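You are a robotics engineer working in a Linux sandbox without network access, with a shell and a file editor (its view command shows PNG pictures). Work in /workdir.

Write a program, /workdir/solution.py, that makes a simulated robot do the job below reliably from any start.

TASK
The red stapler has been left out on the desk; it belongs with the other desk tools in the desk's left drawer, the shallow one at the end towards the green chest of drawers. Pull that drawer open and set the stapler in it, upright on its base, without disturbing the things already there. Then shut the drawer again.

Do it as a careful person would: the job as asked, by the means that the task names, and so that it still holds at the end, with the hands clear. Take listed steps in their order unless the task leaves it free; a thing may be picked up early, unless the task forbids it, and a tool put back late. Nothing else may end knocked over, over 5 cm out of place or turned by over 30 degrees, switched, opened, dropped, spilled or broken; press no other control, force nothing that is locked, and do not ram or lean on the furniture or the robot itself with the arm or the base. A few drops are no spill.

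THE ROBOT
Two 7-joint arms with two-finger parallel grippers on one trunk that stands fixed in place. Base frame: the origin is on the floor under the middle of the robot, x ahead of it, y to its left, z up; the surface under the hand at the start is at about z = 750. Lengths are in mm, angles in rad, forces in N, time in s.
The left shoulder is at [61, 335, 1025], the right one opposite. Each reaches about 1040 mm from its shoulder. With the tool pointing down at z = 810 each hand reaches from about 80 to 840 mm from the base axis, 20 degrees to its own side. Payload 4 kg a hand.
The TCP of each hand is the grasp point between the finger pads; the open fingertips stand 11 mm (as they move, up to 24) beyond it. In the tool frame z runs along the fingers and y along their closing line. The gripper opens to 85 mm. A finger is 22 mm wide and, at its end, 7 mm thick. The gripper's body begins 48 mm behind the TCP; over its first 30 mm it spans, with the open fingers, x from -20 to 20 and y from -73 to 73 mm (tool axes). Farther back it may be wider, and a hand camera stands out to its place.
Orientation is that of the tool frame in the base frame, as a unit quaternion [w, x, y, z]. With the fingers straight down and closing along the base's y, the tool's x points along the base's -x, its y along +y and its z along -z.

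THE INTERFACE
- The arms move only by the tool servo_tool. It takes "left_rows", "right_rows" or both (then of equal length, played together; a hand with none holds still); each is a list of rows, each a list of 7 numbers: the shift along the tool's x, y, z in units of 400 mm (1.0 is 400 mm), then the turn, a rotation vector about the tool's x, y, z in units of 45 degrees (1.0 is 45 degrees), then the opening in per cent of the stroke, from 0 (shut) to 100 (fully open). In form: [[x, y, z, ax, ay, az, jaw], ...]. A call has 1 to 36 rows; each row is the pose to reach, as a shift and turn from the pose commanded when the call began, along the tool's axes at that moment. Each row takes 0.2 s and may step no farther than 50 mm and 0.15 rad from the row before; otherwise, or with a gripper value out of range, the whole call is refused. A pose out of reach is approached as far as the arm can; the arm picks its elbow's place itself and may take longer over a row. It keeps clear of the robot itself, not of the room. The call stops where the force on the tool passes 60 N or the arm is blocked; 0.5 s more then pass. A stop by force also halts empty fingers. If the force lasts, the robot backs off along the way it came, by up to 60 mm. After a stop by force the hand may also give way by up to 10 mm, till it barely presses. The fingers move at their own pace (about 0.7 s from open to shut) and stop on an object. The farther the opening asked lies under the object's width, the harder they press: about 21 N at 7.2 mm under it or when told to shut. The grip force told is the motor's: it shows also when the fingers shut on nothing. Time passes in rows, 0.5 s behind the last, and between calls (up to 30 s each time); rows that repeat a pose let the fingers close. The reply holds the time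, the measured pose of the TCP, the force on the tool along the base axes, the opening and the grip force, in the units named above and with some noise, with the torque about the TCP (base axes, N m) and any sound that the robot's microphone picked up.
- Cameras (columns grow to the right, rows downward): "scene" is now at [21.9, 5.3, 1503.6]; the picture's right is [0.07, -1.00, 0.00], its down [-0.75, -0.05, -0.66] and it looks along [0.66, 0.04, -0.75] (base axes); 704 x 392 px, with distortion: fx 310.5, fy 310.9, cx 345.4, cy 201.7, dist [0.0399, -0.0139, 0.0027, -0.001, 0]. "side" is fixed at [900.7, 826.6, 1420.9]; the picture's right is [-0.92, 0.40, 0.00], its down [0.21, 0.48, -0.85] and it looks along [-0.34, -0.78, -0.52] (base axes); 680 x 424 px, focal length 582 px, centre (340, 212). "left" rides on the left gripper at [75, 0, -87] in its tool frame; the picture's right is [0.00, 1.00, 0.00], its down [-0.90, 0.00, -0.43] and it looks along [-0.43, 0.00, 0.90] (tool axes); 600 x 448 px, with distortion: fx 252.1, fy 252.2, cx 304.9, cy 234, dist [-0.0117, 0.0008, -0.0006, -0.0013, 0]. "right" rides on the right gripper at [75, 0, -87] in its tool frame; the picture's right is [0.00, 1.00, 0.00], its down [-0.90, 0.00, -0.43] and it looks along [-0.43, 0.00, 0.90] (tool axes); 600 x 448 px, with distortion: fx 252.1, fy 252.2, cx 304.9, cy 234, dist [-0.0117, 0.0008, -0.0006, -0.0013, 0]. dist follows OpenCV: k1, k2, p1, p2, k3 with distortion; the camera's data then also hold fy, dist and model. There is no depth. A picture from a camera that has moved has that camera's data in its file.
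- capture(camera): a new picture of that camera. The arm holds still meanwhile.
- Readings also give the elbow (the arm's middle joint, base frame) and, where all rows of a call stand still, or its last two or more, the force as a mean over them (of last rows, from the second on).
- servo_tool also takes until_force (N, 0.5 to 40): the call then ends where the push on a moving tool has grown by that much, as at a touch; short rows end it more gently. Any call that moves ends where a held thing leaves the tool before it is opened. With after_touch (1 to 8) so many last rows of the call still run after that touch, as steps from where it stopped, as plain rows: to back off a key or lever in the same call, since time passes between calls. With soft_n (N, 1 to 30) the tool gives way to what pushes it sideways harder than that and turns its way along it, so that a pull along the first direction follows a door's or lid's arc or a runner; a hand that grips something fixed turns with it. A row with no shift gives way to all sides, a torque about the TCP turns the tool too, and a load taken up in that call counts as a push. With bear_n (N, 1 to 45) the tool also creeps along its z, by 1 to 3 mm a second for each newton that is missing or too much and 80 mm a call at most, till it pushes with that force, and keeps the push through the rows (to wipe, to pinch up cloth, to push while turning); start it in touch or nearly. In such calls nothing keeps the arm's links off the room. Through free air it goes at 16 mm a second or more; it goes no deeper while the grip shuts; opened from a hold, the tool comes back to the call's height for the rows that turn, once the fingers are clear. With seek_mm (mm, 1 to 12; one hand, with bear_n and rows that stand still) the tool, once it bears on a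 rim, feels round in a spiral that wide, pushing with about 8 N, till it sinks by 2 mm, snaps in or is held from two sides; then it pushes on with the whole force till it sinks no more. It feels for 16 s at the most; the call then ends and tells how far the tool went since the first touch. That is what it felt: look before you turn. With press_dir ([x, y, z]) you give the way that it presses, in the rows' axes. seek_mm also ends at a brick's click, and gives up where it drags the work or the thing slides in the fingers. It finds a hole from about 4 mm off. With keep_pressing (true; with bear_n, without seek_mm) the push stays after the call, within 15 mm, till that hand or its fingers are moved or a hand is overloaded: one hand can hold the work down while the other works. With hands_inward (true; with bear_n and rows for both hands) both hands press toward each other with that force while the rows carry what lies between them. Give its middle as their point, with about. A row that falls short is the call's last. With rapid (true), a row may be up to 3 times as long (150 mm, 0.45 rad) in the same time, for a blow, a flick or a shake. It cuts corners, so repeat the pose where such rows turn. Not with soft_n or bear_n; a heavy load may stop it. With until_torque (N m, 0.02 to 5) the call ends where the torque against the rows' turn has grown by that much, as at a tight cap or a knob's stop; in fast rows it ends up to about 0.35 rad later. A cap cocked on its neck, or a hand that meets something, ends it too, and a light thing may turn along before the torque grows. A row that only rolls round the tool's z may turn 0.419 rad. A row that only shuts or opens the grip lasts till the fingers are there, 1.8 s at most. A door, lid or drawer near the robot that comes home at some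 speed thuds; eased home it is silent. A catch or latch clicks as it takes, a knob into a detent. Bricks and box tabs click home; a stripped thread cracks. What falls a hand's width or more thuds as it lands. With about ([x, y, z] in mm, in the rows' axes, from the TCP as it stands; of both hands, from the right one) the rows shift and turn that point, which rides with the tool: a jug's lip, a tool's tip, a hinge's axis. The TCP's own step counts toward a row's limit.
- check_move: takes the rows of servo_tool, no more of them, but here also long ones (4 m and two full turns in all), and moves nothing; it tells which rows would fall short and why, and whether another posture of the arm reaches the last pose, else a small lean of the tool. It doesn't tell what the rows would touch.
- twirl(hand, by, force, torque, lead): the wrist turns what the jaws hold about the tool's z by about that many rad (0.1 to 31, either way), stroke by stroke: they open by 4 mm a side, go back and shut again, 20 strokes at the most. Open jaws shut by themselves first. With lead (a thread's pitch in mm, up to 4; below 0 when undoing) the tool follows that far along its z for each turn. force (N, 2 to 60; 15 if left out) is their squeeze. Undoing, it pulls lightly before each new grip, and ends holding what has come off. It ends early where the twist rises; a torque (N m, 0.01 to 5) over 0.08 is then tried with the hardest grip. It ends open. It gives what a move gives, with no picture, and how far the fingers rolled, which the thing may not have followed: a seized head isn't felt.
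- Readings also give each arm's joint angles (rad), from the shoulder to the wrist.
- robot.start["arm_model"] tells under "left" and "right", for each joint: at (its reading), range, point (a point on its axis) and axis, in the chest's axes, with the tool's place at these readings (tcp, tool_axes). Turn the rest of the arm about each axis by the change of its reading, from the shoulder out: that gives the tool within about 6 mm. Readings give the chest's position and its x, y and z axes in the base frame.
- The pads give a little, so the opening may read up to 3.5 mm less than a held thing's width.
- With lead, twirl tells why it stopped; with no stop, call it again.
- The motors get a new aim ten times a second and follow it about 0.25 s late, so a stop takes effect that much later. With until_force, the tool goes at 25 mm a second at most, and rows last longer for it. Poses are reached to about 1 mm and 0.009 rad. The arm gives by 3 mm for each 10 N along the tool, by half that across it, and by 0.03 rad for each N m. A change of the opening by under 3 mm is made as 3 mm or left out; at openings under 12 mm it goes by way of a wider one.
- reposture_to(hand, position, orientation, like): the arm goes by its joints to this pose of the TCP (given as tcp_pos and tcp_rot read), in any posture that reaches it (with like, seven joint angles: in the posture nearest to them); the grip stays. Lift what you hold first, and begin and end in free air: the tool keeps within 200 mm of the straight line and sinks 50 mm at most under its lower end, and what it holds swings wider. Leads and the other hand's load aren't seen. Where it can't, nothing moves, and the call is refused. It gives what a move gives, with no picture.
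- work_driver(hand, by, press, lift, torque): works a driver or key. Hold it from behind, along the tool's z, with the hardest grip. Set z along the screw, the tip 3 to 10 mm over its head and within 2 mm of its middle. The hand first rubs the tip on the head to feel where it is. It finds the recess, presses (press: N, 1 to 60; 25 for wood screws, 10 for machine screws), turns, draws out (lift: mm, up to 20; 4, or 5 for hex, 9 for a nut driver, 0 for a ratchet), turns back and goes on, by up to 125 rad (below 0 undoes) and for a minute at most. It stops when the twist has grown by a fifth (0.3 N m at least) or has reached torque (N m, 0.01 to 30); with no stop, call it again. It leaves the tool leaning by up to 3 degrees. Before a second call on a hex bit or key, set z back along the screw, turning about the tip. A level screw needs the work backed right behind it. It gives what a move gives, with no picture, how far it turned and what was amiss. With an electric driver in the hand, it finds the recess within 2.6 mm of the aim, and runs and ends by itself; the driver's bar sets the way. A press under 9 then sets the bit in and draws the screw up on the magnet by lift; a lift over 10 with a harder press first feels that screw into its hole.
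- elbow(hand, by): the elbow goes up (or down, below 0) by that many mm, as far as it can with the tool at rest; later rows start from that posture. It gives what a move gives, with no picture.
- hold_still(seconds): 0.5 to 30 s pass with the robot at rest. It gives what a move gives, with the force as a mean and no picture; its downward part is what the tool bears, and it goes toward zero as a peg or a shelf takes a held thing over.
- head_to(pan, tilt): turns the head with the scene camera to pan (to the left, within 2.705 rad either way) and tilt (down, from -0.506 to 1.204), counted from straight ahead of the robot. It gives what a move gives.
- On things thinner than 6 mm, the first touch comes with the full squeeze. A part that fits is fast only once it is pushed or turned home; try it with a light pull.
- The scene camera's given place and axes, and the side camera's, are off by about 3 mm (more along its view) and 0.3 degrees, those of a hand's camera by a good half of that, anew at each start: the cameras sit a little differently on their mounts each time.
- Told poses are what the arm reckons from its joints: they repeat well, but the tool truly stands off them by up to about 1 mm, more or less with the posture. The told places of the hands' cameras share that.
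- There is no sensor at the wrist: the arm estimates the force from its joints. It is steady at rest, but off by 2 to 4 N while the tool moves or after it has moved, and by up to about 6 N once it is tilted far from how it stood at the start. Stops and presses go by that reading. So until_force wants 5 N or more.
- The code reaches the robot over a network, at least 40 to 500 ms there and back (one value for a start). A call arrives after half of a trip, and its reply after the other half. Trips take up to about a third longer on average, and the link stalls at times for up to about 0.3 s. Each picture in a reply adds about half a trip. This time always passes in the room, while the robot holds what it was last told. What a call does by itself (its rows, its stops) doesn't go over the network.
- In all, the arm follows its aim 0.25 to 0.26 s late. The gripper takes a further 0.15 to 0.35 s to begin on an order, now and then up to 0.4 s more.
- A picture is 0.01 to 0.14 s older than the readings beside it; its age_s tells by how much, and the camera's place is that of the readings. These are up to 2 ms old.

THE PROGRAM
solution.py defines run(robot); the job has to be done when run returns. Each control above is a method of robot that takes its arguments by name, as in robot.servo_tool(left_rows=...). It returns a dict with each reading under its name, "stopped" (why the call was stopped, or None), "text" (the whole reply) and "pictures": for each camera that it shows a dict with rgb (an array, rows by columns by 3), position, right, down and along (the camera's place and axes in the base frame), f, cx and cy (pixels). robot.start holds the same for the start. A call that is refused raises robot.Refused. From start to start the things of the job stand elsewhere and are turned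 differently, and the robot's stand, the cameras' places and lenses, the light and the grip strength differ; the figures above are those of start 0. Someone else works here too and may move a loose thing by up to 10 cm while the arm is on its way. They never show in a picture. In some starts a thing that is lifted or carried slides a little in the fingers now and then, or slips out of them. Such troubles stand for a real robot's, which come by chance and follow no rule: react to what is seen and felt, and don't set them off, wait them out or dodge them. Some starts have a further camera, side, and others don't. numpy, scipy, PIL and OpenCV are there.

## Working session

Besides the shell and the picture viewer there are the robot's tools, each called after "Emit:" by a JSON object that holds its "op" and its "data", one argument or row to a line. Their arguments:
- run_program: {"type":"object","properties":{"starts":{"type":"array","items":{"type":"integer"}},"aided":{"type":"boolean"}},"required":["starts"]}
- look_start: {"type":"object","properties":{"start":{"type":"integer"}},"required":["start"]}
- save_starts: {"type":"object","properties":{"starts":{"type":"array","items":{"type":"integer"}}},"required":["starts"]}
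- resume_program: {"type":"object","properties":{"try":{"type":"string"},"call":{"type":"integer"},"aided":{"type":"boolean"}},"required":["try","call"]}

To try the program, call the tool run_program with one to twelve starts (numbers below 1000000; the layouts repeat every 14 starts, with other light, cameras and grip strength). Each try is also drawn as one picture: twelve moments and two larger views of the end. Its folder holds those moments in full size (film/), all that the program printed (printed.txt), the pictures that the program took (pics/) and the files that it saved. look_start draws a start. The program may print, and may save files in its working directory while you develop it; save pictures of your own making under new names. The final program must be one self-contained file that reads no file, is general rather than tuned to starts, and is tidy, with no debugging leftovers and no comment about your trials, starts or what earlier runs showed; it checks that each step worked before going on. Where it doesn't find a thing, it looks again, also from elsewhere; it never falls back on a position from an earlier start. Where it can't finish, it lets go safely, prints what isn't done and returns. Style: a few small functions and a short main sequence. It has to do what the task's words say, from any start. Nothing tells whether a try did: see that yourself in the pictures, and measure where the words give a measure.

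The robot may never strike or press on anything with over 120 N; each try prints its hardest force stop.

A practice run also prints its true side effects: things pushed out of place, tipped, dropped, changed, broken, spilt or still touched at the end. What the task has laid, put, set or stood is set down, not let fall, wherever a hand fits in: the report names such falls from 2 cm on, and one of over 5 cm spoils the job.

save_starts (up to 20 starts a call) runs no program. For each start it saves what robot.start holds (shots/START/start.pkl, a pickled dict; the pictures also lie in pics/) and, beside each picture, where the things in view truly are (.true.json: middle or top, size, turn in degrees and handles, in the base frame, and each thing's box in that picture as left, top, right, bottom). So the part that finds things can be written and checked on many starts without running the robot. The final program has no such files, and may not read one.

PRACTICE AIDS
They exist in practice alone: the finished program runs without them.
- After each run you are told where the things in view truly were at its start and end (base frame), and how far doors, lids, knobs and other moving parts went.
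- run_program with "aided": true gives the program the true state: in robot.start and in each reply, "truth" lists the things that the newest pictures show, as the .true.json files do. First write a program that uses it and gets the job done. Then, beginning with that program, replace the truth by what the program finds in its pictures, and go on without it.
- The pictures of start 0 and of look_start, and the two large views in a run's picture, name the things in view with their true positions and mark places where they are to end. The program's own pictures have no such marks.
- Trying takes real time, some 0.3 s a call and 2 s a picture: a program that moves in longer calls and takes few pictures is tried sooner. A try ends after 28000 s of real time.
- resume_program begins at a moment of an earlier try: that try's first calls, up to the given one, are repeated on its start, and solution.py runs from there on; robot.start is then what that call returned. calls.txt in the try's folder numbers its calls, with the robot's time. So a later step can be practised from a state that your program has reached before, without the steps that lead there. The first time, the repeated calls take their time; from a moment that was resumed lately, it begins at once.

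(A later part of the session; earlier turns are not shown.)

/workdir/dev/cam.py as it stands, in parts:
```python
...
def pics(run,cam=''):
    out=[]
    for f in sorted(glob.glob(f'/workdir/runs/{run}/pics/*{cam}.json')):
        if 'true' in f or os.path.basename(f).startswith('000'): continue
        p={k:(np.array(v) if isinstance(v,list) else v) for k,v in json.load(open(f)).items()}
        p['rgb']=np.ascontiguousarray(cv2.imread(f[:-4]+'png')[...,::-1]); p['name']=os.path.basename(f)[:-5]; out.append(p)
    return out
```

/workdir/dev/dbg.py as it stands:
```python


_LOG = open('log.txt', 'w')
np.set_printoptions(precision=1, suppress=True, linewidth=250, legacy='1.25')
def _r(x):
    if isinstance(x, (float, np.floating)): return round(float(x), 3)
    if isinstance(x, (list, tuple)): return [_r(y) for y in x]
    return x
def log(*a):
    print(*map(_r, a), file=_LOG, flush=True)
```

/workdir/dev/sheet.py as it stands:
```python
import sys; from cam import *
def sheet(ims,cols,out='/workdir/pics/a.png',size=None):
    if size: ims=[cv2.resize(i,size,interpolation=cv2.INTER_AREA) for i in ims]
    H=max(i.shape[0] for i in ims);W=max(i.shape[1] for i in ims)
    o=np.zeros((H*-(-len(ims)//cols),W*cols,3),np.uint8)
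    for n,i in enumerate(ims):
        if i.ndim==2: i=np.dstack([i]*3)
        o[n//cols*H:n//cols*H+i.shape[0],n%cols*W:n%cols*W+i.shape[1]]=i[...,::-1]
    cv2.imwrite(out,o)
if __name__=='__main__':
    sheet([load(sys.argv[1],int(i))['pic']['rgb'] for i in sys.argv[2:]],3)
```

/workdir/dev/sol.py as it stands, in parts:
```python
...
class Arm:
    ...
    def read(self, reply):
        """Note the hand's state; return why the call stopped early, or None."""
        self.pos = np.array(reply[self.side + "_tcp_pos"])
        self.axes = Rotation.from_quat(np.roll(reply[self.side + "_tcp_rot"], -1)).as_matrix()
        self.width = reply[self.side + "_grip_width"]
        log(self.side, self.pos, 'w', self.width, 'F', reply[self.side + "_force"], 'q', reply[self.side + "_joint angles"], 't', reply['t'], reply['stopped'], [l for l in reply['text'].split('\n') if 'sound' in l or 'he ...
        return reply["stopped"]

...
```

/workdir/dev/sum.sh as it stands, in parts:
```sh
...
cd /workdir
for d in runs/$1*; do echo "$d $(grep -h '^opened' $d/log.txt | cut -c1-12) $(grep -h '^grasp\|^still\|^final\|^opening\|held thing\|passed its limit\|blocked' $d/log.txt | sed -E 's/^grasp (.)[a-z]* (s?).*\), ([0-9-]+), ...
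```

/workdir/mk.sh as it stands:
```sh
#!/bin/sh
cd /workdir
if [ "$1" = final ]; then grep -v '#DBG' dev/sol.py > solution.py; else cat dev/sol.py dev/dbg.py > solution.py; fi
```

View /workdir/pics/a.png

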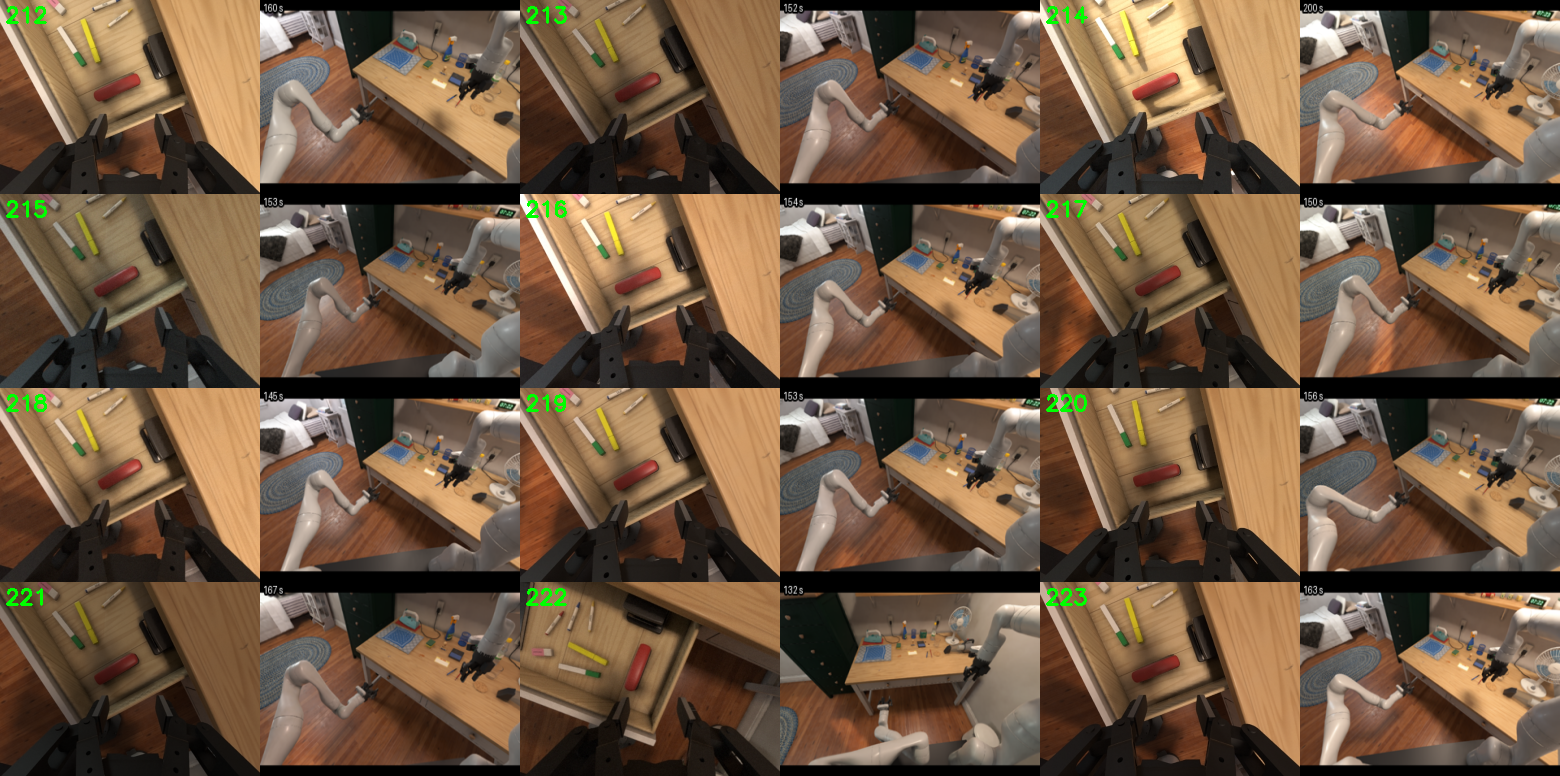

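```bash
cd /workdir; cp solution.py dev/final_v1.py; ./mk.sh
```

```text
(no output)
```

Emit:
{"op": "run_program", "data": {
  "starts": [218,220],
  "aided": true
}}

```text
start 218: the program ran to its end; ended at 145 s after 69 calls; force stops 0; side effects: stapler was let fall 4 cm into its place; picture: runs/022_start218/film.png
truly, at the start (base frame, mm): desk left drawer middle [964.0, -246.0, 633.0], slid to 0.0 (shut 0.0, open 380.0); stapler middle [837.0, -358.0, 766.0], turned -112.0 degrees; stapler arm middle [837.0, -359.0, 791.0], turned to -0.0 degrees (shut 0.0, open 9.0); pen middle [674.0, -660.0, 755.0], turned -65.0 degrees; pencil middle [646.0, -716.0, 754.0], turned -53.0 degrees
truly, at the end (base frame, mm): desk left drawer middle [724.0, -6.0, 633.0], slid to 338.7 (shut 0.0, open 380.0); stapler middle [586.0, -200.0, 661.0], turned 133.0 degrees; desk left drawer top [768.0, -50.0, 607.0], turned -135.0 degrees; pen middle [674.0, -660.0, 755.0], turned -65.0 degrees
truly, parts that move: desk left drawer slides from 0 (shut) to 380 (open) mm: 0 at the start, 0 to 338.9 on the way, 338.7 at the end; stapler arm turns from 0 (shut) to 9 (open) degrees: -0 at the start, -0 to -0 on the way, -0 at the end; notebook cover turns from 0 (shut) to 175 (open) degrees: -0 at the start, -0 to -0 on the way, -0 at the end; hole punch lever turns from 0 (shut) to 16 (open) degrees: -0 at the start, -0 to -0 on the way, -0 at the end
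Stopped, as the stapler was not found. Not done: set the stapler in it, shut the drawer.

start 220: the program ran to its end; ended at 140 s after 64 calls; force stops 0; side effects: none; picture: runs/022_start220/film.png
truly, at the start (base frame, mm): desk left drawer middle [928.0, -140.0, 633.0], slid to 0.0 (shut 0.0, open 380.0); stapler middle [798.0, -44.0, 766.0], turned -145.0 degrees; stapler arm middle [797.0, -45.0, 791.0], turned to -0.0 degrees (shut 0.0, open 9.0)
truly, at the end (base frame, mm): desk left drawer middle [928.0, -140.0, 633.0], slid to 0.0 (shut 0.0, open 380.0); stapler middle [735.0, -281.0, 623.0], turned 136.0 degrees; pen middle [627.0, -603.0, 755.0], turned -65.0 degrees; coaster middle [523.0, -707.0, 753.0], turned -135.0 degrees; pencil middle [599.0, -660.0, 754.0], turned -53.0 degrees; stapler arm middle [734.0, -280.0, 648.0], turned to -0.0 degrees (shut 0.0, open 9.0)
truly, parts that move: desk left drawer slides from 0 (shut) to 380 (open) mm: 0 at the start, 0 to 333.5 on the way, 0 at the end; stapler arm turns from 0 (shut) to 9 (open) degrees: -0 at the start, -0 to 0.1 on the way, -0 at the end; notebook cover turns from 0 (shut) to 175 (open) degrees: -0 at the start, -0 to -0 on the way, -0 at the end; hole punch lever turns from 0 (shut) to 16 (open) degrees: -0 at the start, -0 to -0 on the way, -0 at the end
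The stapler stands in the drawer, and the drawer is shut.
```

```bash
cd /workdir; cp dev/final_v1.py solution.py; for s in 218 220; do echo == $s; sed -n '/^grasp/,/^final/p' runs/022_start$s/log.txt | sed -E 's/ q \[[^]]*\]//; s/ \(right hand\): the force on the tool//' | grep -v '^spots\|^intersect' | cut -c1-105 | head -19; done
```

```text
== 218
grasp right [array([0.4, 0.9, 0. ]), 24, -6]
right [ 819.3 -384.3  856.7] w 75.1 F [0.4, -0.7, 1.4] t 83.3 None []
still 1.421 1.332 1.0 135.996 34.895
right [ 837.8 -359.2  787.8] w 75.1 F [-0.3, -0.6, -0.3] t 87.1 None []
still 1.794 0.939 1.0 107.365 35.274
right [ 837.5 -359.5  788.3] w 36.0 F [-0.4, -0.7, -0.5] t 89.5 None []
right [ 837.9 -359.5  806.9] w 35.5 F [-0.3, -0.2, -2.9] t 90.7 None []
right [ 695.2 -310.4  808.5] w 33.6 F [-1.0, 0.0, 0.0] t 95.3 None []
right [ 532.2 -149.   807.4] w 33.6 F [-0.5, 0.1, -0.7] t 98.3 None []
right [ 532.6 -148.1  690.6] w 18.0 F [-0.7, -0.2, 0.1] t 100.1 stopped in row 6 (right hand): the held t
right [ 532.4 -148.2  690.8] w 56.4 F [-0.7, -0.2, 0.0] t 101.9 None []
right [ 518.2 -130.9  739.5] w 56.4 F [-0.1, -0.7, 0.8] t 103.6 None []
right [ 517.5 -130.1  861.9] w 56.4 F [0.7, -0.4, 0.3] t 105.0 None []
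right [ 792.  -316.  1007.1] w 56.4 F [-0.3, -0.4, 1.4] t 107.9 None []
right [ 788.9 -399.5 1006.1] w 56.4 F [0.9, 0.1, 1.4] t 109.3 None []
right [ 399.5 -469.9 1049.9] w 56.4 F [0.7, -1.7, 0.6] t 112.7 None []
right [ 553.3 -170.8  864.9] w 56.4 F [-0.5, -1.0, -0.3] t 117.5 None []
right [ 570.7 -248.2  863.9] w 56.4 F [-1.1, -1.4, 1.1] t 119.6 None []
right [ 400.5 -469.6 1050.3] w 56.4 F [0.3, 0.4, -0.6] t 123.1 None []
== 220
grasp right [array([0.8, 0.6, 0. ]), 18, 0]
right [780.8 -58.8 857.4] w 75.1 F [-0.1, 0.2, 0.9] t 77.7 None []
still 0.742 0.516 1.0 139.075 35.698
right [798.6 -45.3 784.7] w 75.1 F [0.1, 1.1, 2.2] t 81.5 None []
still 1.033 0.64 1.0 113.738 37.447
right [798.6 -45.1 784.9] w 34.8 F [0.3, 0.6, 1.2] t 83.7 None []
right [799.1 -43.8 805.5] w 34.8 F [1.9, 0.8, -1.9] t 84.9 None []
right [ 660.9 -205.4  805.7] w 34.8 F [0.9, 0.0, -1.2] t 88.0 None []
right [499.3 -44.4 803.1] w 34.8 F [0.3, -0.2, -0.5] t 91.2 None []
right [501.  -42.9 687.5] w 34.8 F [0.4, -0.1, -1.0] t 92.9 None []
right [499.  -44.9 642.1] w 34.8 F [-0.1, -0.1, 1.1] t 95.5 None []
right [499.  -45.  640.9] w 56.4 F [-0.9, 0.4, 1.8] t 97.0 None []
right [486.7 -32.8 693.6] w 56.4 F [0.5, 0.6, 0.2] t 97.9 None []
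right [486.3 -33.2 860.3] w 56.4 F [0.1, -0.3, 0.1] t 99.7 None []
right [438.1 -35.9 863.7] w 56.4 F [1.4, 0.4, 1.1] t 102.9 None []
right [ 482.5 -104.7  863.7] w 56.4 F [-0.4, 1.0, 1.3] t 104.2 None []
final [array([499.5, -44.1, 648.6]), array([ 0.7, -0.7, -0. ]), 139.581, 34.201] [-157.699, -235.043]
```

```bash
cd /workdir/dev; python3 - <<'E'
from cam import *
from sheet import sheet
ps=[p for p in pics('022_start218') if 43<int(p['name'][:3]) and 'left' not in p['name']]
print([p['name'] for p in ps])
ps=[ps[i] for i in (0,1,4,5,6)] if len(ps)>6 else ps
for p in ps: cv2.putText(p['rgb'],p['name'],(5,25),0,.8,(0,255,0),2)
sheet([p['rgb'] for p in ps],3,size=(450,336))
E
cd ..; python3 - <<'E'
import glob,re,numpy as np
# grip widths along each carry, for carries whose width changed or that ended high
for d in sorted(glob.glob('runs/01[1-8]*')+glob.glob('runs/022*')):
    if '014' in d or '013' in d or '012' in d: continue
    t=open(d+'/log.txt').read()
    for seg in re.split(r'\ngrasp ',t)[1:]:
        rows=re.findall(r'^(?:right|left) \[\s*\S+\s+\S+\s+(\S+?)\s*\] w (\S+)',seg.split('\nfinal')[0],re.M)
        rows=[(float(z),float(w)) for z,w in rows if float(w)<45]
        if len(rows)>2 and (np.ptp([w for z,w in rows])>1.3 or 650<rows[-1][0]<700): print(d[5:],re.search(r'(\d+, -?\d+)\]',seg).group(1),' '.join(f'{z:.0f}:{w}' for z,w in rows))
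E
```

```text
['044_right', '051_right', '058_right', '060_right', '064_scene', '066_right', '068_right', '072_scene', '074_right', '076_right', '080_scene', '082_right', '084_right']
015_start58 0, 0 782:36.7 802:36.7 801:37.2 803:37.2 683:37.2 640:35.5
015_start61 0, 0 783:35.5 803:35.1 802:35.1 800:35.1 685:35.1 659:35.1 658:35.1
016_start69 0, 0 782:36.0 801:36.0 803:36.0 802:35.5 686:0.0
016_start76 0, 0 781:35.6 803:35.3 802:35.3 801:35.3 683:35.3 660:35.3 660:35.3
016_start78 24, -6 788:36.0 809:36.4 809:36.0 807:36.0 691:36.0 665:36.0 663:36.0
016_start79 0, 0 781:38.4 804:36.0 801:36.0 803:36.0 685:36.0 656:35.5 655:35.5
018_start92 30, -6 790:36.0 808:36.0 809:36.0 809:35.6 691:0.0
018_start97 0, 0 781:36.4 802:36.8 803:36.8 802:0.0
018_start97 6, 0 674:36.0 694:36.0 661:34.8 660:35.2
022_start218 24, -6 788:36.0 807:35.5 808:33.6 807:33.6 691:18.0
```

View /workdir/pics/a.png

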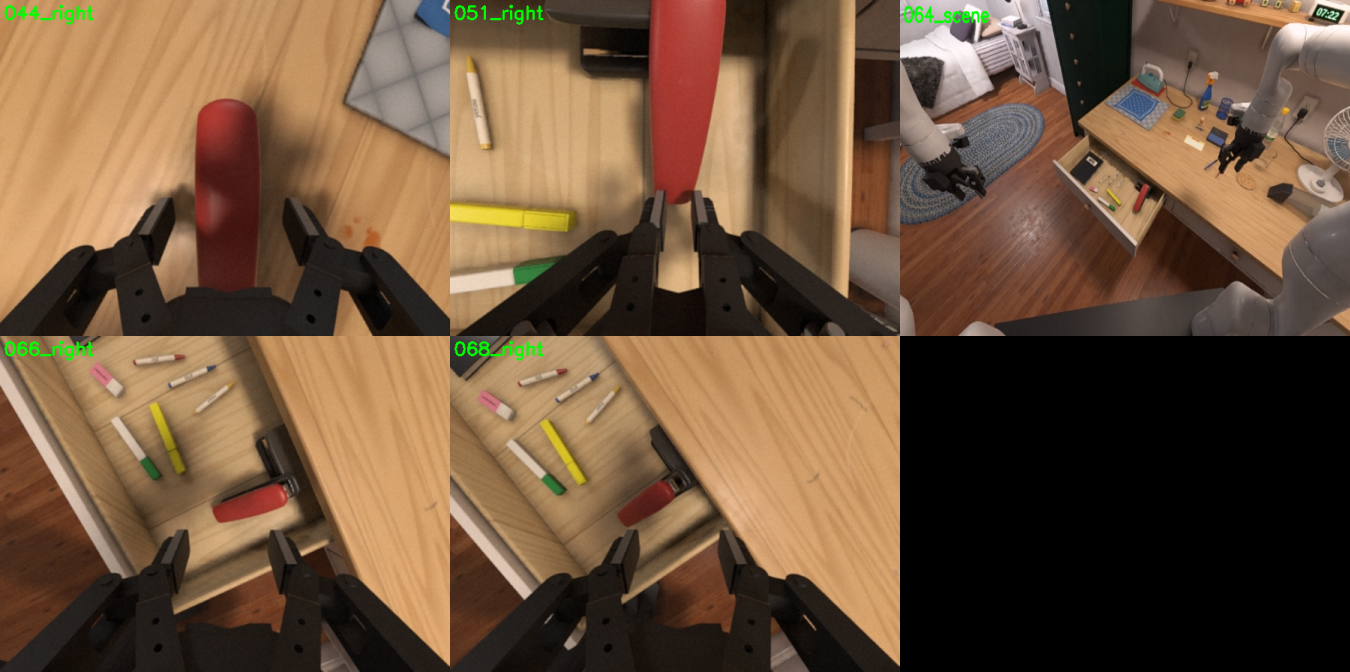

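```bash
cd /workdir && ls && cat mk.sh && cat dev/sol.py
```

```text
dev
mk.sh
pics
runs
shots
solution.py
start0
truth.py
#!/bin/sh
cd /workdir
if [ "$1" = final ]; then grep -v '#DBG' dev/sol.py > solution.py; else cat dev/sol.py dev/dbg.py > solution.py; fi
"""Open the desk's left drawer, stand the red stapler in it and shut the drawer again."""
from collections import namedtuple
from itertools import product

import cv2
import numpy as np
from scipy.ndimage import median_filter
from scipy.spatial.transform import Rotation

UP = np.array([0.0, 0.0, 1.0])

# Sizes of the desk, the stapler and the robot, in mm.
DESK_Z, KNOB_Z, DRAWER_FLOOR_Z, DRAWER_RIM_Z = 750, 655, 607, 712
EDGE_TO_KNOB, CORNER_TO_KNOB, KNOB_SIZE = 10, 430, 35
KNOB_TO_INSIDE, DRAWER_HALF_WIDTH, PULL = 58, 325, 340
COVER_LENGTH, COVER_WIDTH, COVER_HEIGHT, BASE_WIDTH, BASE_THICKNESS = 140, 34, 43, 38, 8
GRIP_HEIGHT, LIFT, FINGERTIP = 32, 20, 24
HAND_LENGTH, WRIST_REACH, STROKE = 310, 715, 85
CAMERA_PLACE, CAMERA_TILT = np.array([75.0, 0.0, -87.0]), 25.5
HAND_CORNERS = np.array([(x, side * y, z) for side in (-1, 1) for x, y, z in (
    (0, 45, 15), (20, 70, -48), (-20, 70, -48), (115, 25, -75), (-60, 35, -75), (-60, 45, -130), (-55, 45, -200))])

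Blob = namedtuple("Blob", "centre axis length width")
Grasp = namedtuple("Grasp", "arm foot point axis pitch roll")


class Unfinished(Exception):
    """A step of the job could not be done."""


# ---------------------------------------------------------------- geometry

def unit(v):
    return v / np.linalg.norm(v)


def level(v):
    return unit(v * [1, 1, 0])


def turned(v, degrees):
    return Rotation.from_euler("z", degrees, degrees=True).apply(v)


def hand_axes(heading, pitch=0.0, roll=0.0):
    """Tool axes: fingers down, camera towards heading, then rolled and pitched up that way."""
    down = np.column_stack([heading, np.cross(heading, UP), -UP])
    return down @ Rotation.from_euler("XY", [roll, pitch], degrees=True).as_matrix()


class Desk:
    """Frame with its origin on the floor under the knob of the shut drawer."""

    def __init__(self, knob, inward):
        self.knob, self.inward, self.left = knob, inward, np.cross(UP, inward)
        self.opening = 0.0

    def point(self, depth, left, z):
        return (self.knob * [1, 1, 0] + np.multiply.outer(depth, self.inward)
                + np.multiply.outer(left, self.left) + UP * z)

    def depth_left(self, point):
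        return (point - self.knob) @ self.inward, (point - self.knob) @ self.left

    def has_room(self, pos, axes):
        """Whether a hand at pos is clear of the desk's edge and of the open drawer's walls."""
        corners = pos[..., None, :] + HAND_CORNERS @ axes.T
        depth, left = self.depth_left(corners)
        inside = (depth > KNOB_TO_INSIDE - self.opening + 10) & (abs(left) < DRAWER_HALF_WIDTH - 10)
        return (((corners[..., 2] > DESK_Z + 5) | (depth < -EDGE_TO_KNOB - 25))
                & ((corners[..., 2] > DRAWER_RIM_Z + 10) | inside)).all(axis=-1)


def at_height(point, z):
    return point * [1, 1, 0] + z * UP


# ---------------------------------------------------------------- the arms

class Arm:
    def __init__(self, robot, side):
        model = robot.start["arm_model"][side]
        self.robot, self.side, self.jaw = robot, side, STROKE
        self.shoulder = np.add(robot.start["chest position"], model["point"][1])
        self.swivel_sign = np.sign(model["axis"][0][2])
        self.read(robot.start)

    def read(self, reply):
        """Note the hand's state; return why the call stopped early, or None."""
        self.pos = np.array(reply[self.side + "_tcp_pos"])
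        self.axes = Rotation.from_quat(np.roll(reply[self.side + "_tcp_rot"], -1)).as_matrix()
        self.width = reply[self.side + "_grip_width"]
        log(self.side, self.pos, 'w', self.width, 'F', reply[self.side + "_force"], 'q', reply[self.side + "_joint angles"], 't', reply['t'], reply['stopped'], [l for l in reply['text'].split('\n') if 'sound' in l or 'heard' in l])  #DBG
        return reply["stopped"]

    def reaches(self, pos, axes):
        return np.linalg.norm(pos - HAND_LENGTH * axes[:, 2] - self.shoulder) <= WRIST_REACH

    def servo(self, steps, **options):
        rows = [[*map(float, step), 100 * self.jaw / STROKE] for step in steps]
        return self.read(self.robot.servo_tool(**{self.side + "_rows": rows}, **options))

    def move(self, pos, axes=None, step=35, **options):
        """Go in a straight line, step mm a row; return why it stopped early, or None."""
        axes = self.axes if axes is None else axes
        while True:
            shift = self.axes.T @ (pos - self.pos)
            turn = Rotation.from_matrix(self.axes.T @ axes).as_rotvec()
            count = int(max(np.linalg.norm(shift) / step, np.linalg.norm(turn) / 0.12)) + 1
            whole, before = np.r_[shift / 400, turn / (np.pi / 4)], self.pos
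            stopped = self.servo([whole * (i + 1) / count for i in range(min(count, 36))], **options)
            if stopped or count <= 36 or np.linalg.norm(self.pos - before) < step:
                return stopped

    def feel(self, pos, axes, step, force):
        """Go towards pos; whether the hand was stopped for good, by a touch or by losing what it held."""
        for _ in range(6):
            before, width = self.pos, self.width
            if not self.move(pos, axes, step, until_force=force):
                return False
            if np.linalg.norm(self.pos - before) < 3 or not self.holds(width):
                break
        return True

    def go(self, pos, axes=None):
        """A move through free air, which has to arrive."""
        if self.move(pos, axes) or np.linalg.norm(self.pos - pos) > 15:
            raise Unfinished(f"the {self.side} hand could not go where it had to")

    def swing(self, pos, axes):
        """Go by the joints into a posture with the elbow up and the wrist untwisted."""
        wrist = unit(pos - HAND_LENGTH * axes[:, 2] - self.shoulder)
        lift, elbow = np.arccos(wrist[2]) - 0.6, 1.6
        like = [self.swivel_sign * np.arctan2(wrist[1], wrist[0]), lift, 0, elbow, 0,
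                np.arccos(np.clip(axes[2, 2], -1, 1)) - lift - elbow, 0]
        quat = np.roll(Rotation.from_matrix(axes).as_quat(), 1)
        if self.read(self.robot.reposture_to(hand=self.side, position=pos.tolist(), orientation=quat.tolist(),
                                             like=[float(q) for q in like])):
            raise Unfinished(f"the {self.side} arm was stopped on its way")

    def park(self):
        """Stand high at the robot's side, out of the head camera's view."""
        pos = np.array([400.0, np.sign(self.shoulder[1]) * 470, DESK_Z + 300])
        if np.linalg.norm(self.pos - pos) > 5:
            self.swing(pos, hand_axes(np.array([1.0, 0.0, 0.0])))

    def set_jaw(self, mm):
        self.jaw = mm
        self.servo([np.zeros(6)] * 2)

    def holds(self, width):
        return abs(self.width - width) < 6

    def picture(self):
        return self.robot.capture(camera=self.side)["pictures"][self.side]

    def look_down(self, point, distance, heading=None):
        """Picture a point from as steeply above as the arm reaches, clear of the fingers."""
        heading = level(point - self.shoulder) if heading is None else heading
        for pitch in range(18, 70, 4):
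            axes = hand_axes(heading, pitch)
            sight = hand_axes(heading, pitch - CAMERA_TILT + 8)[:, 2]
            pos = point - distance * sight - axes @ CAMERA_PLACE
            if self.reaches(pos, axes):
                self.go(pos, axes)
                return self.picture()
        raise Unfinished(f"the {self.side} hand cannot get near enough to look")


# ---------------------------------------------------------------- pictures

def lens(pic):
    matrix = np.array([[pic["f"], 0, pic["cx"]], [0, pic.get("fy", pic["f"]), pic["cy"]], [0, 0, 1]])
    return matrix, np.array(pic.get("dist", np.zeros(5))), np.array([pic["right"], pic["down"], pic["along"]])


def colours(pic):
    """Per pixel, in logarithms: brightness, red over green, green over blue."""
    r, g, b = cv2.split(np.log(cv2.GaussianBlur(pic["rgb"].astype(np.float32), (0, 0), 0.7) + 12))
    return np.dstack([g, r - g, g - b])


def sample(pic, points):
    """The colours at a grid of points in the room; NaN where they are out of view."""
    matrix, dist, axes = lens(pic)
    local = (points.reshape(-1, 3) - pic["position"]) @ axes.T
    pixels = cv2.projectPoints(local, np.zeros(3), np.zeros(3), matrix, dist)[0].astype(np.float32)
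    pixels[local[:, 2] < 0.5 * np.linalg.norm(local, axis=1)] = -9
    return cv2.remap(colours(pic), pixels.reshape(*points.shape[:2], 2), None, cv2.INTER_LINEAR,
                     borderValue=(np.nan,) * 3)


def blobs(pic, mask, origin, u, v):
    """The patches of a mask, as rectangles in the plane through origin along u and v."""
    matrix, dist, axes = lens(pic)
    mask = cv2.morphologyEx(mask.astype(np.uint8), cv2.MORPH_OPEN, np.ones((3, 3), np.uint8))
    normal, eye, found = np.cross(u, v), np.array(pic["position"]), []
    for outline in cv2.findContours(mask, cv2.RETR_LIST, cv2.CHAIN_APPROX_SIMPLE)[0]:
        flat = cv2.undistortPoints(outline.astype(np.float64), matrix, dist)[:, 0]
        rays = np.c_[flat, np.ones(len(flat))] @ axes
        along = (origin - eye) @ normal / (rays @ normal)
        if along.min() > 0:
            points = (eye + rays * along[:, None] - origin) @ np.c_[u, v]
            (a, b), size, angle = cv2.minAreaRect(points.astype(np.float32))
            angle = np.radians(angle + 90 * (size[1] > size[0]))
            found.append(Blob(origin + a * u + b * v, np.cos(angle) * u + np.sin(angle) * v, max(size), min(size)))
    return found


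def red_blobs(pic, z):
    colour = colours(pic)
    return blobs(pic, colour[..., 1] - colour[..., 2] > 0.42, UP * z, *np.eye(3)[:2])


def nearest(found, point):
    return min(found, key=lambda blob: np.linalg.norm(blob.centre - point), default=None)


def intersect(pics, found):
    """Where the lines of sight to a blob cross; None if it is missing or they pass each other."""
    if any(blob is None for blob in found):
        return None
    eyes = [np.array(pic["position"]) for pic in pics]
    rays = [unit(blob.centre - eye) for blob, eye in zip(found, eyes)]
    across = [np.eye(3) - np.outer(ray, ray) for ray in rays]
    point = np.linalg.solve(sum(across), sum(m @ eye for m, eye in zip(across, eyes)))
    log('intersect', point, [np.linalg.norm(m @ (point - eye)) for m, eye in zip(across, eyes)], [(b.length, b.width) for b in found])  #DBG
    return point if all(np.linalg.norm(m @ (point - eye)) < 4 for m, eye in zip(across, eyes)) else None


def head_picture(robot, pan, tilt):
    robot.head_to(pan=pan, tilt=tilt)
    return robot.capture(camera="scene")["pictures"]["scene"]


# ---------------------------------------------------------------- the desk

def desk_top_points(pic):
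    """Points at desk height that show its wood, which is brighter and yellower than the floor's."""
    x, y = np.meshgrid(np.arange(-300, 1400, 8.0), np.arange(-1300, 1300, 8.0))
    grid = np.dstack([x, y, np.full_like(x, DESK_Z)])
    bright, red, yellow = np.moveaxis(sample(pic, grid), -1, 0)
    hue, warmth = red - yellow, red + yellow
    wood = (bright > 4.5) & (warmth > 0.35) & (red > 0.1) & (hue < 0.03)
    if wood.sum() < 500:
        return np.empty((0, 3))
    yellowest = wood & (hue < np.percentile(hue[wood], 30))
    return grid[wood & (hue < np.median(hue[yellowest]) + 0.1) & (warmth > np.median(warmth[yellowest]) - 0.2)]


def fit_edge(pics, edge, lefts):
    """Make the line of the desk's edge exact by the step in brightness across it."""
    depths, points = np.arange(-30, 31, 1.0), []
    for pic in pics:
        bright = sample(pic, edge.point(*np.meshgrid(depths, lefts), DESK_Z))[..., 0]
        rise = bright[:, 4:] - bright[:, :-4]
        seen = rise.max(axis=1) > 0.1
        points += list(np.c_[lefts[seen], depths[rise[seen].argmax(axis=1) + 2]])
    dx, dy, x, y = cv2.fitLine(np.float32(points), cv2.DIST_WELSCH, 0, 0.01, 0.001)[:, 0]
    return Desk(edge.point(y, x, DESK_Z), unit(edge.inward - dy / dx * edge.left))


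def desk_in(pics):
    """The desk's frame, roughly, from its front edge and left corner; None if not seen."""
    top, edges = np.vstack([desk_top_points(pic) for pic in pics]), []
    for inward in (turned([1, 0, 0], degrees) for degrees in range(-100, 101)):
        counts = np.histogram(top @ inward, bins=125, range=(100, 1100))[0]
        steps = np.convolve(counts, [1] * 4 + [-1] * 4, "valid")
        edges.append((steps.max(), Desk((132 + 8 * steps.argmax()) * inward, inward)))
    edge = max(edges, key=lambda edge: edge[0])[1]
    depth, left = edge.depth_left(top)
    counts, lefts = np.histogram(left[(depth > 15) & (depth < 95)], bins=np.arange(-1400, 1401, 10))
    lefts = lefts[:-1][counts > 8]
    if len(lefts) < 70:
        return None
    edge = fit_edge(pics, edge, lefts)
    corner = edge.point(0, (lefts[-1] * edge.left - edge.knob) @ edge.left, DESK_Z)
    return Desk(corner + EDGE_TO_KNOB * edge.inward - CORNER_TO_KNOB * edge.left + (KNOB_Z - DESK_Z) * UP, edge.inward)


def find_desk(robot):
    for pans, tilt in (((0.5, -0.5), 0.8), ((1.0, 0.0, -1.0), 0.7)):
        desk = desk_in([head_picture(robot, pan, tilt) for pan in pans])
        if desk:
            return desk
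    raise Unfinished("the desk was not found")


# ---------------------------------------------------------------- the drawer

def knob_pose(desk, opening, back=0):
    """The hand on the knob: nearly level under the desk's edge, steeper as the drawer comes out."""
    axes = hand_axes(desk.inward, np.interp(opening, [60, PULL], [80, 12]))
    return desk.knob - (opening + back) * desk.inward - 7 * axes[:, 2], axes


def before_knob(desk, aside=0):
    return desk.point(-200, aside, KNOB_Z + 60), hand_axes(desk.inward, 75)


def above_knob(desk):
    return desk.point(-desk.opening - 25, 0, DESK_Z + 70), hand_axes(desk.inward, 12)


def centre_on_rim(pic, blob):
    """Shift a knob's patch, which a highlight may have cut into, to the middle of its outline."""
    sight = unit(blob.centre - pic["position"])
    u = level(np.cross(UP, sight))
    a, b = np.meshgrid(*[np.arange(-30, 30.1, 0.5)] * 2)
    grid = blob.centre + a[..., None] * u + b[..., None] * np.cross(sight, u)
    colour = cv2.GaussianBlur(np.nan_to_num(sample(pic, grid)), (0, 0), 1)
    edges = np.linalg.norm(np.gradient(colour, axis=(0, 1)), axis=(0, 3)) ** 0.5
    rim = np.exp(-(np.hypot(a, b) - KNOB_SIZE / 2 + 0.5) ** 2)[20:-20, 20:-20]
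    fit = cv2.matchTemplate(np.float32(edges), np.float32(rim), cv2.TM_CCORR)
    return blob._replace(centre=grid[40:-40, 40:-40].reshape(-1, 3)[fit.argmax()])


def knob_in(pic, desk, guess):
    """The round patch, warmer than the grey front, that lies nearest to guess."""
    strip = guess + np.arange(-150, 150, 5)[:, None, None] * desk.left + np.arange(-20, 20, 5)[:, None] * UP
< truncated lines 333-353 >
...rm.go(*before_knob(desk, aside))
        seen = knob_in(arm.picture(), desk, desk.knob)
        knob = measure_knob(arm, desk, seen.centre) if seen else None
        if knob is not None and np.linalg.norm(knob - seen.centre) < 30:
            return Desk(knob, desk.inward)
    raise Unfinished("the left drawer's knob was not found")


def slide_drawer(arm, desk, legs):
    """Grip the knob, take it through legs of (opening, step, force) and let go; whether it met a stop."""
    arm.jaw, met = 60, False
    arm.go(*knob_pose(desk, desk.opening, back=25))
    arm.move(*knob_pose(desk, desk.opening), step=6, until_force=10)
    arm.set_jaw(0)
    for opening, step, force in legs:
        if arm.holds(KNOB_SIZE) and not met:
            met = arm.feel(*knob_pose(desk, opening), step, force)
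            desk.opening = max(0, -desk.depth_left(arm.pos + 7 * arm.axes[:, 2])[0])
    arm.set_jaw(60)
    arm.go(arm.pos - 20 * desk.inward)
    return met


def see_opening(arm, desk):
    """Measure by its knob how far the drawer stands open; whether the knob was seen."""
    knob = measure_knob(arm, desk, desk.knob - desk.opening * desk.inward)
    if knob is not None:
        desk.opening = -desk.depth_left(knob)[0]
        log('opening', desk.opening)  #DBG
    return knob is not None


def open_drawer(arm, desk):
    for _ in range(3):
        slide_drawer(arm, desk, [(opening, 10, 25) for opening in (60, PULL) if opening > desk.opening])
        if desk.opening > PULL - 30:
            arm.go(*above_knob(desk))
            return
        see_opening(arm, desk)
    raise Unfinished("the drawer did not come open")


def shut_drawer(arm, desk):
    legs = (60, 10, 25), (12, 10, 25), (-15, 1.5, 13)
    arm.go(*above_knob(desk))
    for _ in range(3):
        home = slide_drawer(arm, desk, [leg for leg in legs if leg[0] < desk.opening])
        if see_opening(arm, desk) and home and desk.opening < 9:
            arm.go(*before_knob(desk))
            return
    raise Unfinished("the drawer could not be shut")


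def free_floor(pic, desk):
    """Map of the open drawer's floor, 2 mm a cell: the distance to the nearest thing or wall."""
    depths = np.arange(KNOB_TO_INSIDE - desk.opening, -EDGE_TO_KNOB, 2.0)
    lefts = np.arange(-DRAWER_HALF_WIDTH, DRAWER_HALF_WIDTH, 2.0)
    grid = desk.point(*np.meshgrid(depths, lefts, indexing="ij"), DRAWER_FLOOR_Z)
    colour = np.nan_to_num(sample(pic, grid + 4 * UP))
    wood = np.median(colour[colour[..., 0] > np.median(colour[..., 0])], axis=0)
    tint = cv2.GaussianBlur(colour, (0, 0), 0.8)[..., 1:]
    taken = ((np.linalg.norm(tint - median_filter(tint, (15, 15, 1)), axis=2) > 0.07)
             | (np.linalg.norm(tint - wood[1:], axis=2) > 0.22) | (colour[..., 0] < wood[0] - 1))
    labels = cv2.connectedComponents(taken.astype(np.uint8))[1]
    taken &= np.bincount(labels.ravel())[labels] > 70
    return grid, 2 * cv2.distanceTransform(np.pad(np.uint8(~taken), 1), cv2.DIST_L2, 5)[1:-1, 1:-1]


def find_spot(desk, floor, pitch=0, roll=0):
    """The place and heading in the drawer with the most room for the stapler and the fingers, or None."""
    (grid, room), spots = floor, []
    for heading, order in ((desk.inward, 1), (desk.left, -1), (-desk.left, -1)):
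        margin = np.minimum(*(cv2.erode(room, np.ones(cells[::order], np.uint8), borderValue=0)
                              for cells in ((75, 19), (11, 37))))
        margin *= desk.has_room(grid + GRIP_HEIGHT * UP, hand_axes(heading, pitch, roll))
        ease = cv2.blur(margin, (5, 5))
        spots.append((ease.max(), grid.reshape(-1, 3)[ease.argmax()], heading))
    log('spots', [(s[0], desk.depth_left(s[1])) for s in spots])  #DBG
    return next(((place, heading) for margin, place, heading in spots if margin > 15), None)


def survey_drawer(arm, desk):
    for depth, aside, distance in ((185, 0, 450), (150, -150, 330), (150, 150, 330)):
        middle = desk.point(depth - desk.opening, aside, DRAWER_FLOOR_Z)
        floor = free_floor(arm.look_down(middle, distance, desk.inward), desk)
        if find_spot(desk, floor):
            return floor
    raise Unfinished("no free place was seen in the drawer")


# ---------------------------------------------------------------- finding the stapler

def stapler_guesses(robot, desk):
    """Red patches of about the stapler's size on the desk or in the drawer, best first."""
    for pan, tilt in ((-0.1, 0.85), (-0.7, 0.85), (0.5, 0.85)):
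        pic, found = head_picture(robot, pan, tilt), []
        for z, depths in ((DESK_Z, (-20, 450)), (DRAWER_FLOOR_Z, (-desk.opening, 60))):
            for blob in red_blobs(pic, z + COVER_HEIGHT):
                if (depths[0] < desk.depth_left(blob.centre)[0] < depths[1] and np.hypot(*blob.centre[:2]) < 1150
                        and 80 < blob.length < 190 and 14 < blob.width < 70):
                    found.append(blob)
        yield from sorted(found, key=lambda blob: abs(blob.length - COVER_LENGTH))


def measure_stapler(arm, guess):
    """Locate the red cover from two places above it, with its darker side to the left; None if not seen."""
    aside = 45 * np.cross(UP, level(guess - arm.shoulder))
    pics = [arm.look_down(guess + aside, 320), arm.look_down(guess - aside, 320)]

    def covers(z):
        return [nearest([blob for blob in red_blobs(pic, z) if 70 < blob.length < 230 and 10 < blob.width < 70],
                        guess) for pic in pics]

    def brightness_left_of(axis):
        strip = Desk(centre, axis).point(*np.meshgrid(np.arange(-40, 41, 5), np.arange(30, 45, 2)), centre[2])
        return sum(np.nanmean(sample(pic, strip)[..., 0]) for pic in pics)

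    centre = intersect(pics, covers(guess[2]))
    cover = None if centre is None else covers(centre[2])[1]
    if cover and abs(cover.length - COVER_LENGTH) < 20:
        return cover._replace(centre=centre, axis=min(cover.axis, -cover.axis, key=brightness_left_of))
    return None


def find_stapler(robot, arms, desk):
    for arm in arms:
        arm.park()
    for guess in stapler_guesses(robot, desk):
        arm = min(arms, key=lambda arm: np.linalg.norm(guess.centre - arm.shoulder))
        cover = measure_stapler(arm, guess.centre)
        if cover:
            return cover
        arm.park()
    raise Unfinished("the stapler was not found")


def in_drawer(point):
    return point[2] < DESK_Z - 20


def ground(point):
    """What lies under a point: the drawer's floor or the desk's top."""
    return at_height(point, DRAWER_FLOOR_Z if in_drawer(point) else DESK_Z)


def on_side(cover):
    return cover.width < 0.8 * COVER_WIDTH


def stands(cover):
    return not on_side(cover) and abs(cover.centre[2] - ground(cover.centre)[2] - COVER_HEIGHT) < 16


def foot_of(cover):
    """The middle of the stapler's base; if it lies on its side, where that will be once it is stood up."""
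    if on_side(cover):
        return ground(cover.centre) + (COVER_HEIGHT + BASE_WIDTH / 2) * np.cross(UP, cover.axis)
    return ground(cover.centre) if stands(cover) else cover.centre - COVER_HEIGHT * UP


# ---------------------------------------------------------------- handling the stapler

def plan_grasp(arms, desk, cover):
    """The most upright grip across the cover that an arm reaches and has room for, or None.

    A leaning hand grips higher, and a steeply leaning one nearer to the close end.
    """
    foot = foot_of(cover)
    leans = sorted(product(range(0, 67, 3), range(-30, 31, 3)), key=lambda lean: lean[0] + 8 * abs(lean[1]))
    for (pitch, roll), arm in product(leans, sorted(arms, key=lambda arm: np.linalg.norm(foot - arm.shoulder))):
        axis = cover.axis * np.sign(cover.axis @ (foot - arm.shoulder))
        axes = hand_axes(axis, pitch, roll)
        point = foot + (GRIP_HEIGHT + pitch / 6 + abs(roll) / 3) * UP - np.interp(pitch, [42, 60], [0, 45]) * axis
        if (arm.reaches(point + LIFT * UP, axes) and arm.reaches(point - 75 * axes[:, 2], axes)
                and desk.has_room(point, axes)):
            return Grasp(arm, foot, point, axis, pitch, roll)
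    return None


def stand_up(grasp, cover):
    """Roll the stapler from its side onto its base, with the fingertips on the base's upper edge."""
    arm, axes, out = grasp.arm, hand_axes(grasp.axis, grasp.pitch, grasp.roll), np.cross(UP, cover.axis)
    edge = ground(cover.centre) + (COVER_HEIGHT - 7) * out + BASE_WIDTH * UP - FINGERTIP * axes[:, 2]
    angles, span = np.radians(np.arange(0, 66, 4))[:, None], BASE_WIDTH - BASE_THICKNESS
    arc = (span * np.sin(angles) + BASE_THICKNESS * angles) * out + (span * (np.cos(angles) - 1) - 3) * UP
    arm.jaw = 0
    arm.go(at_height(edge, DESK_Z + 110), axes)
    arm.go(edge + 25 * UP)
    if arm.feel(edge - 8 * UP, axes, 3, 6) and arm.pos[2] < edge[2] + 12:
        arm.servo(np.c_[arc @ arm.axes / 400, np.zeros_like(arc)])
        arm.move(arm.pos + 25 * out, step=8)
    arm.go(at_height(arm.pos, DESK_Z + 110))
    arm.jaw = 56


def in_line(grasp):
    """Whether the hand's camera shows the cover lying as the grasp expects it."""
    found = red_blobs(grasp.arm.picture(), grasp.foot[2] + COVER_HEIGHT)
    seen = nearest([blob for blob in found if blob.length > 70], grasp.foot)
    if seen is None:
        log('still None')  #DBG
        return False
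    far_end = (seen.centre - grasp.foot) @ grasp.axis + seen.length / 2
    aside = (seen.centre - grasp.foot) @ np.cross(UP, grasp.axis)
    log('still', far_end - COVER_LENGTH / 2, aside, seen.axis @ grasp.axis, seen.length, seen.width)  #DBG
    return (abs(far_end - COVER_LENGTH / 2) < 18 + grasp.pitch / 3 and abs(aside) < 9
            and abs(seen.axis @ grasp.axis) > np.cos(np.radians(7)))


def pick_up(grasp):
    arm, axes = grasp.arm, hand_axes(grasp.axis, grasp.pitch, grasp.roll)
    above = grasp.point - 75 * axes[:, 2]
    arm.jaw = 75
    if in_drawer(grasp.foot):
        arm.go(at_height(above, DESK_Z + 110), axes)
    arm.go(above, axes)
    if in_line(grasp) and not arm.move(grasp.point, step=8, until_force=8) and in_line(grasp):
        arm.set_jaw(0)
        return arm.holds(COVER_WIDTH) and not arm.move(grasp.point + LIFT * UP, step=8) and arm.holds(COVER_WIDTH)
    return False


def plan_carry(grasp, desk, floor):
    """The way for the stapler's foot, ending where it is to stand, and the hand's axes on it.

    If this grip does not suit the drawer, the way leads to a place on the desk that allows a better one.
    """
    suits = grasp.pitch <= 30 and abs(grasp.roll) <= 12
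    spot = find_spot(desk, floor, grasp.pitch, grasp.roll / 2) if suits else None
    near = desk.point(90, np.clip(desk.depth_left(grasp.arm.shoulder)[1], -300, 100), DESK_Z)
    place, heading = spot or (near, grasp.axis)
    if in_drawer(place) == in_drawer(grasp.foot):
        path = [place + LIFT * UP]
    elif in_drawer(place):
        path = [desk.point(70, desk.depth_left(place)[1], DESK_Z + LIFT), at_height(place, DESK_Z + LIFT),
                place + 45 * UP]
    else:
        clear = desk.point(-170, desk.depth_left(grasp.foot)[1], grasp.foot[2] + LIFT)
        path = [clear, at_height(clear, DESK_Z + 45), place + 45 * UP]
    return path + [place], hand_axes(heading, grasp.pitch, grasp.roll / 2)


def deliver(grasp, path, axes):
    """Carry the stapler along the path and feel it down onto the end; whether it came to rest there."""
    arm, points = grasp.arm, np.array(path) + grasp.point - grasp.foot
    if any(arm.move(point, axes, step=20) or not arm.holds(COVER_WIDTH) for point in points[:-1]):
        return False
    arm.feel(points[-1] - UP, axes, 5, 6)
    return arm.holds(COVER_WIDTH) and arm.pos[2] < points[-1][2] + 42


def let_go(arm):
    if arm.jaw == 0:
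        arm.set_jaw(56)
    arm.move(arm.pos - 55 * arm.axes[:, 2])


def move_stapler(grasp, desk, floor):
    """Pick the stapler up and set it down; return where, or None. If the way is blocked, put it back."""
    arm, place = grasp.arm, None
    if pick_up(grasp):
        path, axes = plan_carry(grasp, desk, floor)
        if deliver(grasp, path, axes):
            place = path[-1]
        elif arm.holds(COVER_WIDTH):
            way_back = [at_height(point, path[0][2]) for point in (arm.pos, grasp.foot)] + [grasp.foot]
            deliver(grasp, way_back, hand_axes(grasp.axis, grasp.pitch, grasp.roll))
    arm.picture()  #DBG
    let_go(arm)
    arm.go(at_height(arm.pos, max(arm.pos[2], DESK_Z + 110)))
    return place


def stow_stapler(robot, arms, desk, floor):
    """Look and act in turns, until the stapler has been set down in the drawer and is seen standing there."""
    cover = find_stapler(robot, arms, desk)
    for _ in range(10):
        log('cover', cover, np.degrees(np.arctan2(cover.axis[1], cover.axis[0])), desk.depth_left(cover.centre))  #DBG
        grasp = plan_grasp(arms, desk, cover)
        if grasp is None:
            if stands(cover) and in_drawer(cover.centre):
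                return
            cover = find_stapler(robot, arms, desk)
            continue
        log('grasp', grasp.arm.side + ' side' * on_side(cover), grasp[3:])  #DBG
        for arm in arms:
            if arm is not grasp.arm:
                arm.park()
        place = stand_up(grasp, cover) if on_side(cover) else move_stapler(grasp, desk, floor)
        guess = (grasp.foot if place is None else place) + COVER_HEIGHT * UP
        cover = measure_stapler(grasp.arm, guess) or find_stapler(robot, arms, desk)
        if place is not None and in_drawer(place) and stands(cover) and np.linalg.norm(cover.centre - guess) < 35:
            log('final', cover, desk.depth_left(cover.centre))  #DBG
            return
    raise Unfinished("the stapler could not be set upright into the drawer")


# ---------------------------------------------------------------- the job

def run(robot):
    arms = [Arm(robot, side) for side in ("left", "right")]
    to_do = ["open the drawer", "set the stapler in it", "shut the drawer"]
    try:
        for arm in arms:
            arm.park()
        desk = find_desk(robot)
        log('desk', desk.knob, np.degrees(np.arctan2(desk.inward[1], desk.inward[0])))  #DBG
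        puller = min(arms, key=lambda arm: np.linalg.norm(desk.point(-HAND_LENGTH, 0, KNOB_Z) - arm.shoulder))
        desk = find_knob(puller, desk)
        open_drawer(puller, desk)
        log('opened', desk.opening)  #DBG
        to_do.pop(0)
        stow_stapler(robot, arms, desk, survey_drawer(puller, desk))
        to_do.pop(0)
        for arm in arms:
            arm.park()
        shut_drawer(puller, desk)
        print("The stapler stands in the drawer, and the drawer is shut.")
    except (Unfinished, robot.Refused) as trouble:
        for arm in arms:
            if arm.holds(COVER_WIDTH):
                arm.feel(at_height(arm.pos, DRAWER_FLOOR_Z + GRIP_HEIGHT), arm.axes, 5, 7)
                let_go(arm)
        print(f"Stopped, as {trouble}. Not done: {', '.join(to_do)}.")
```

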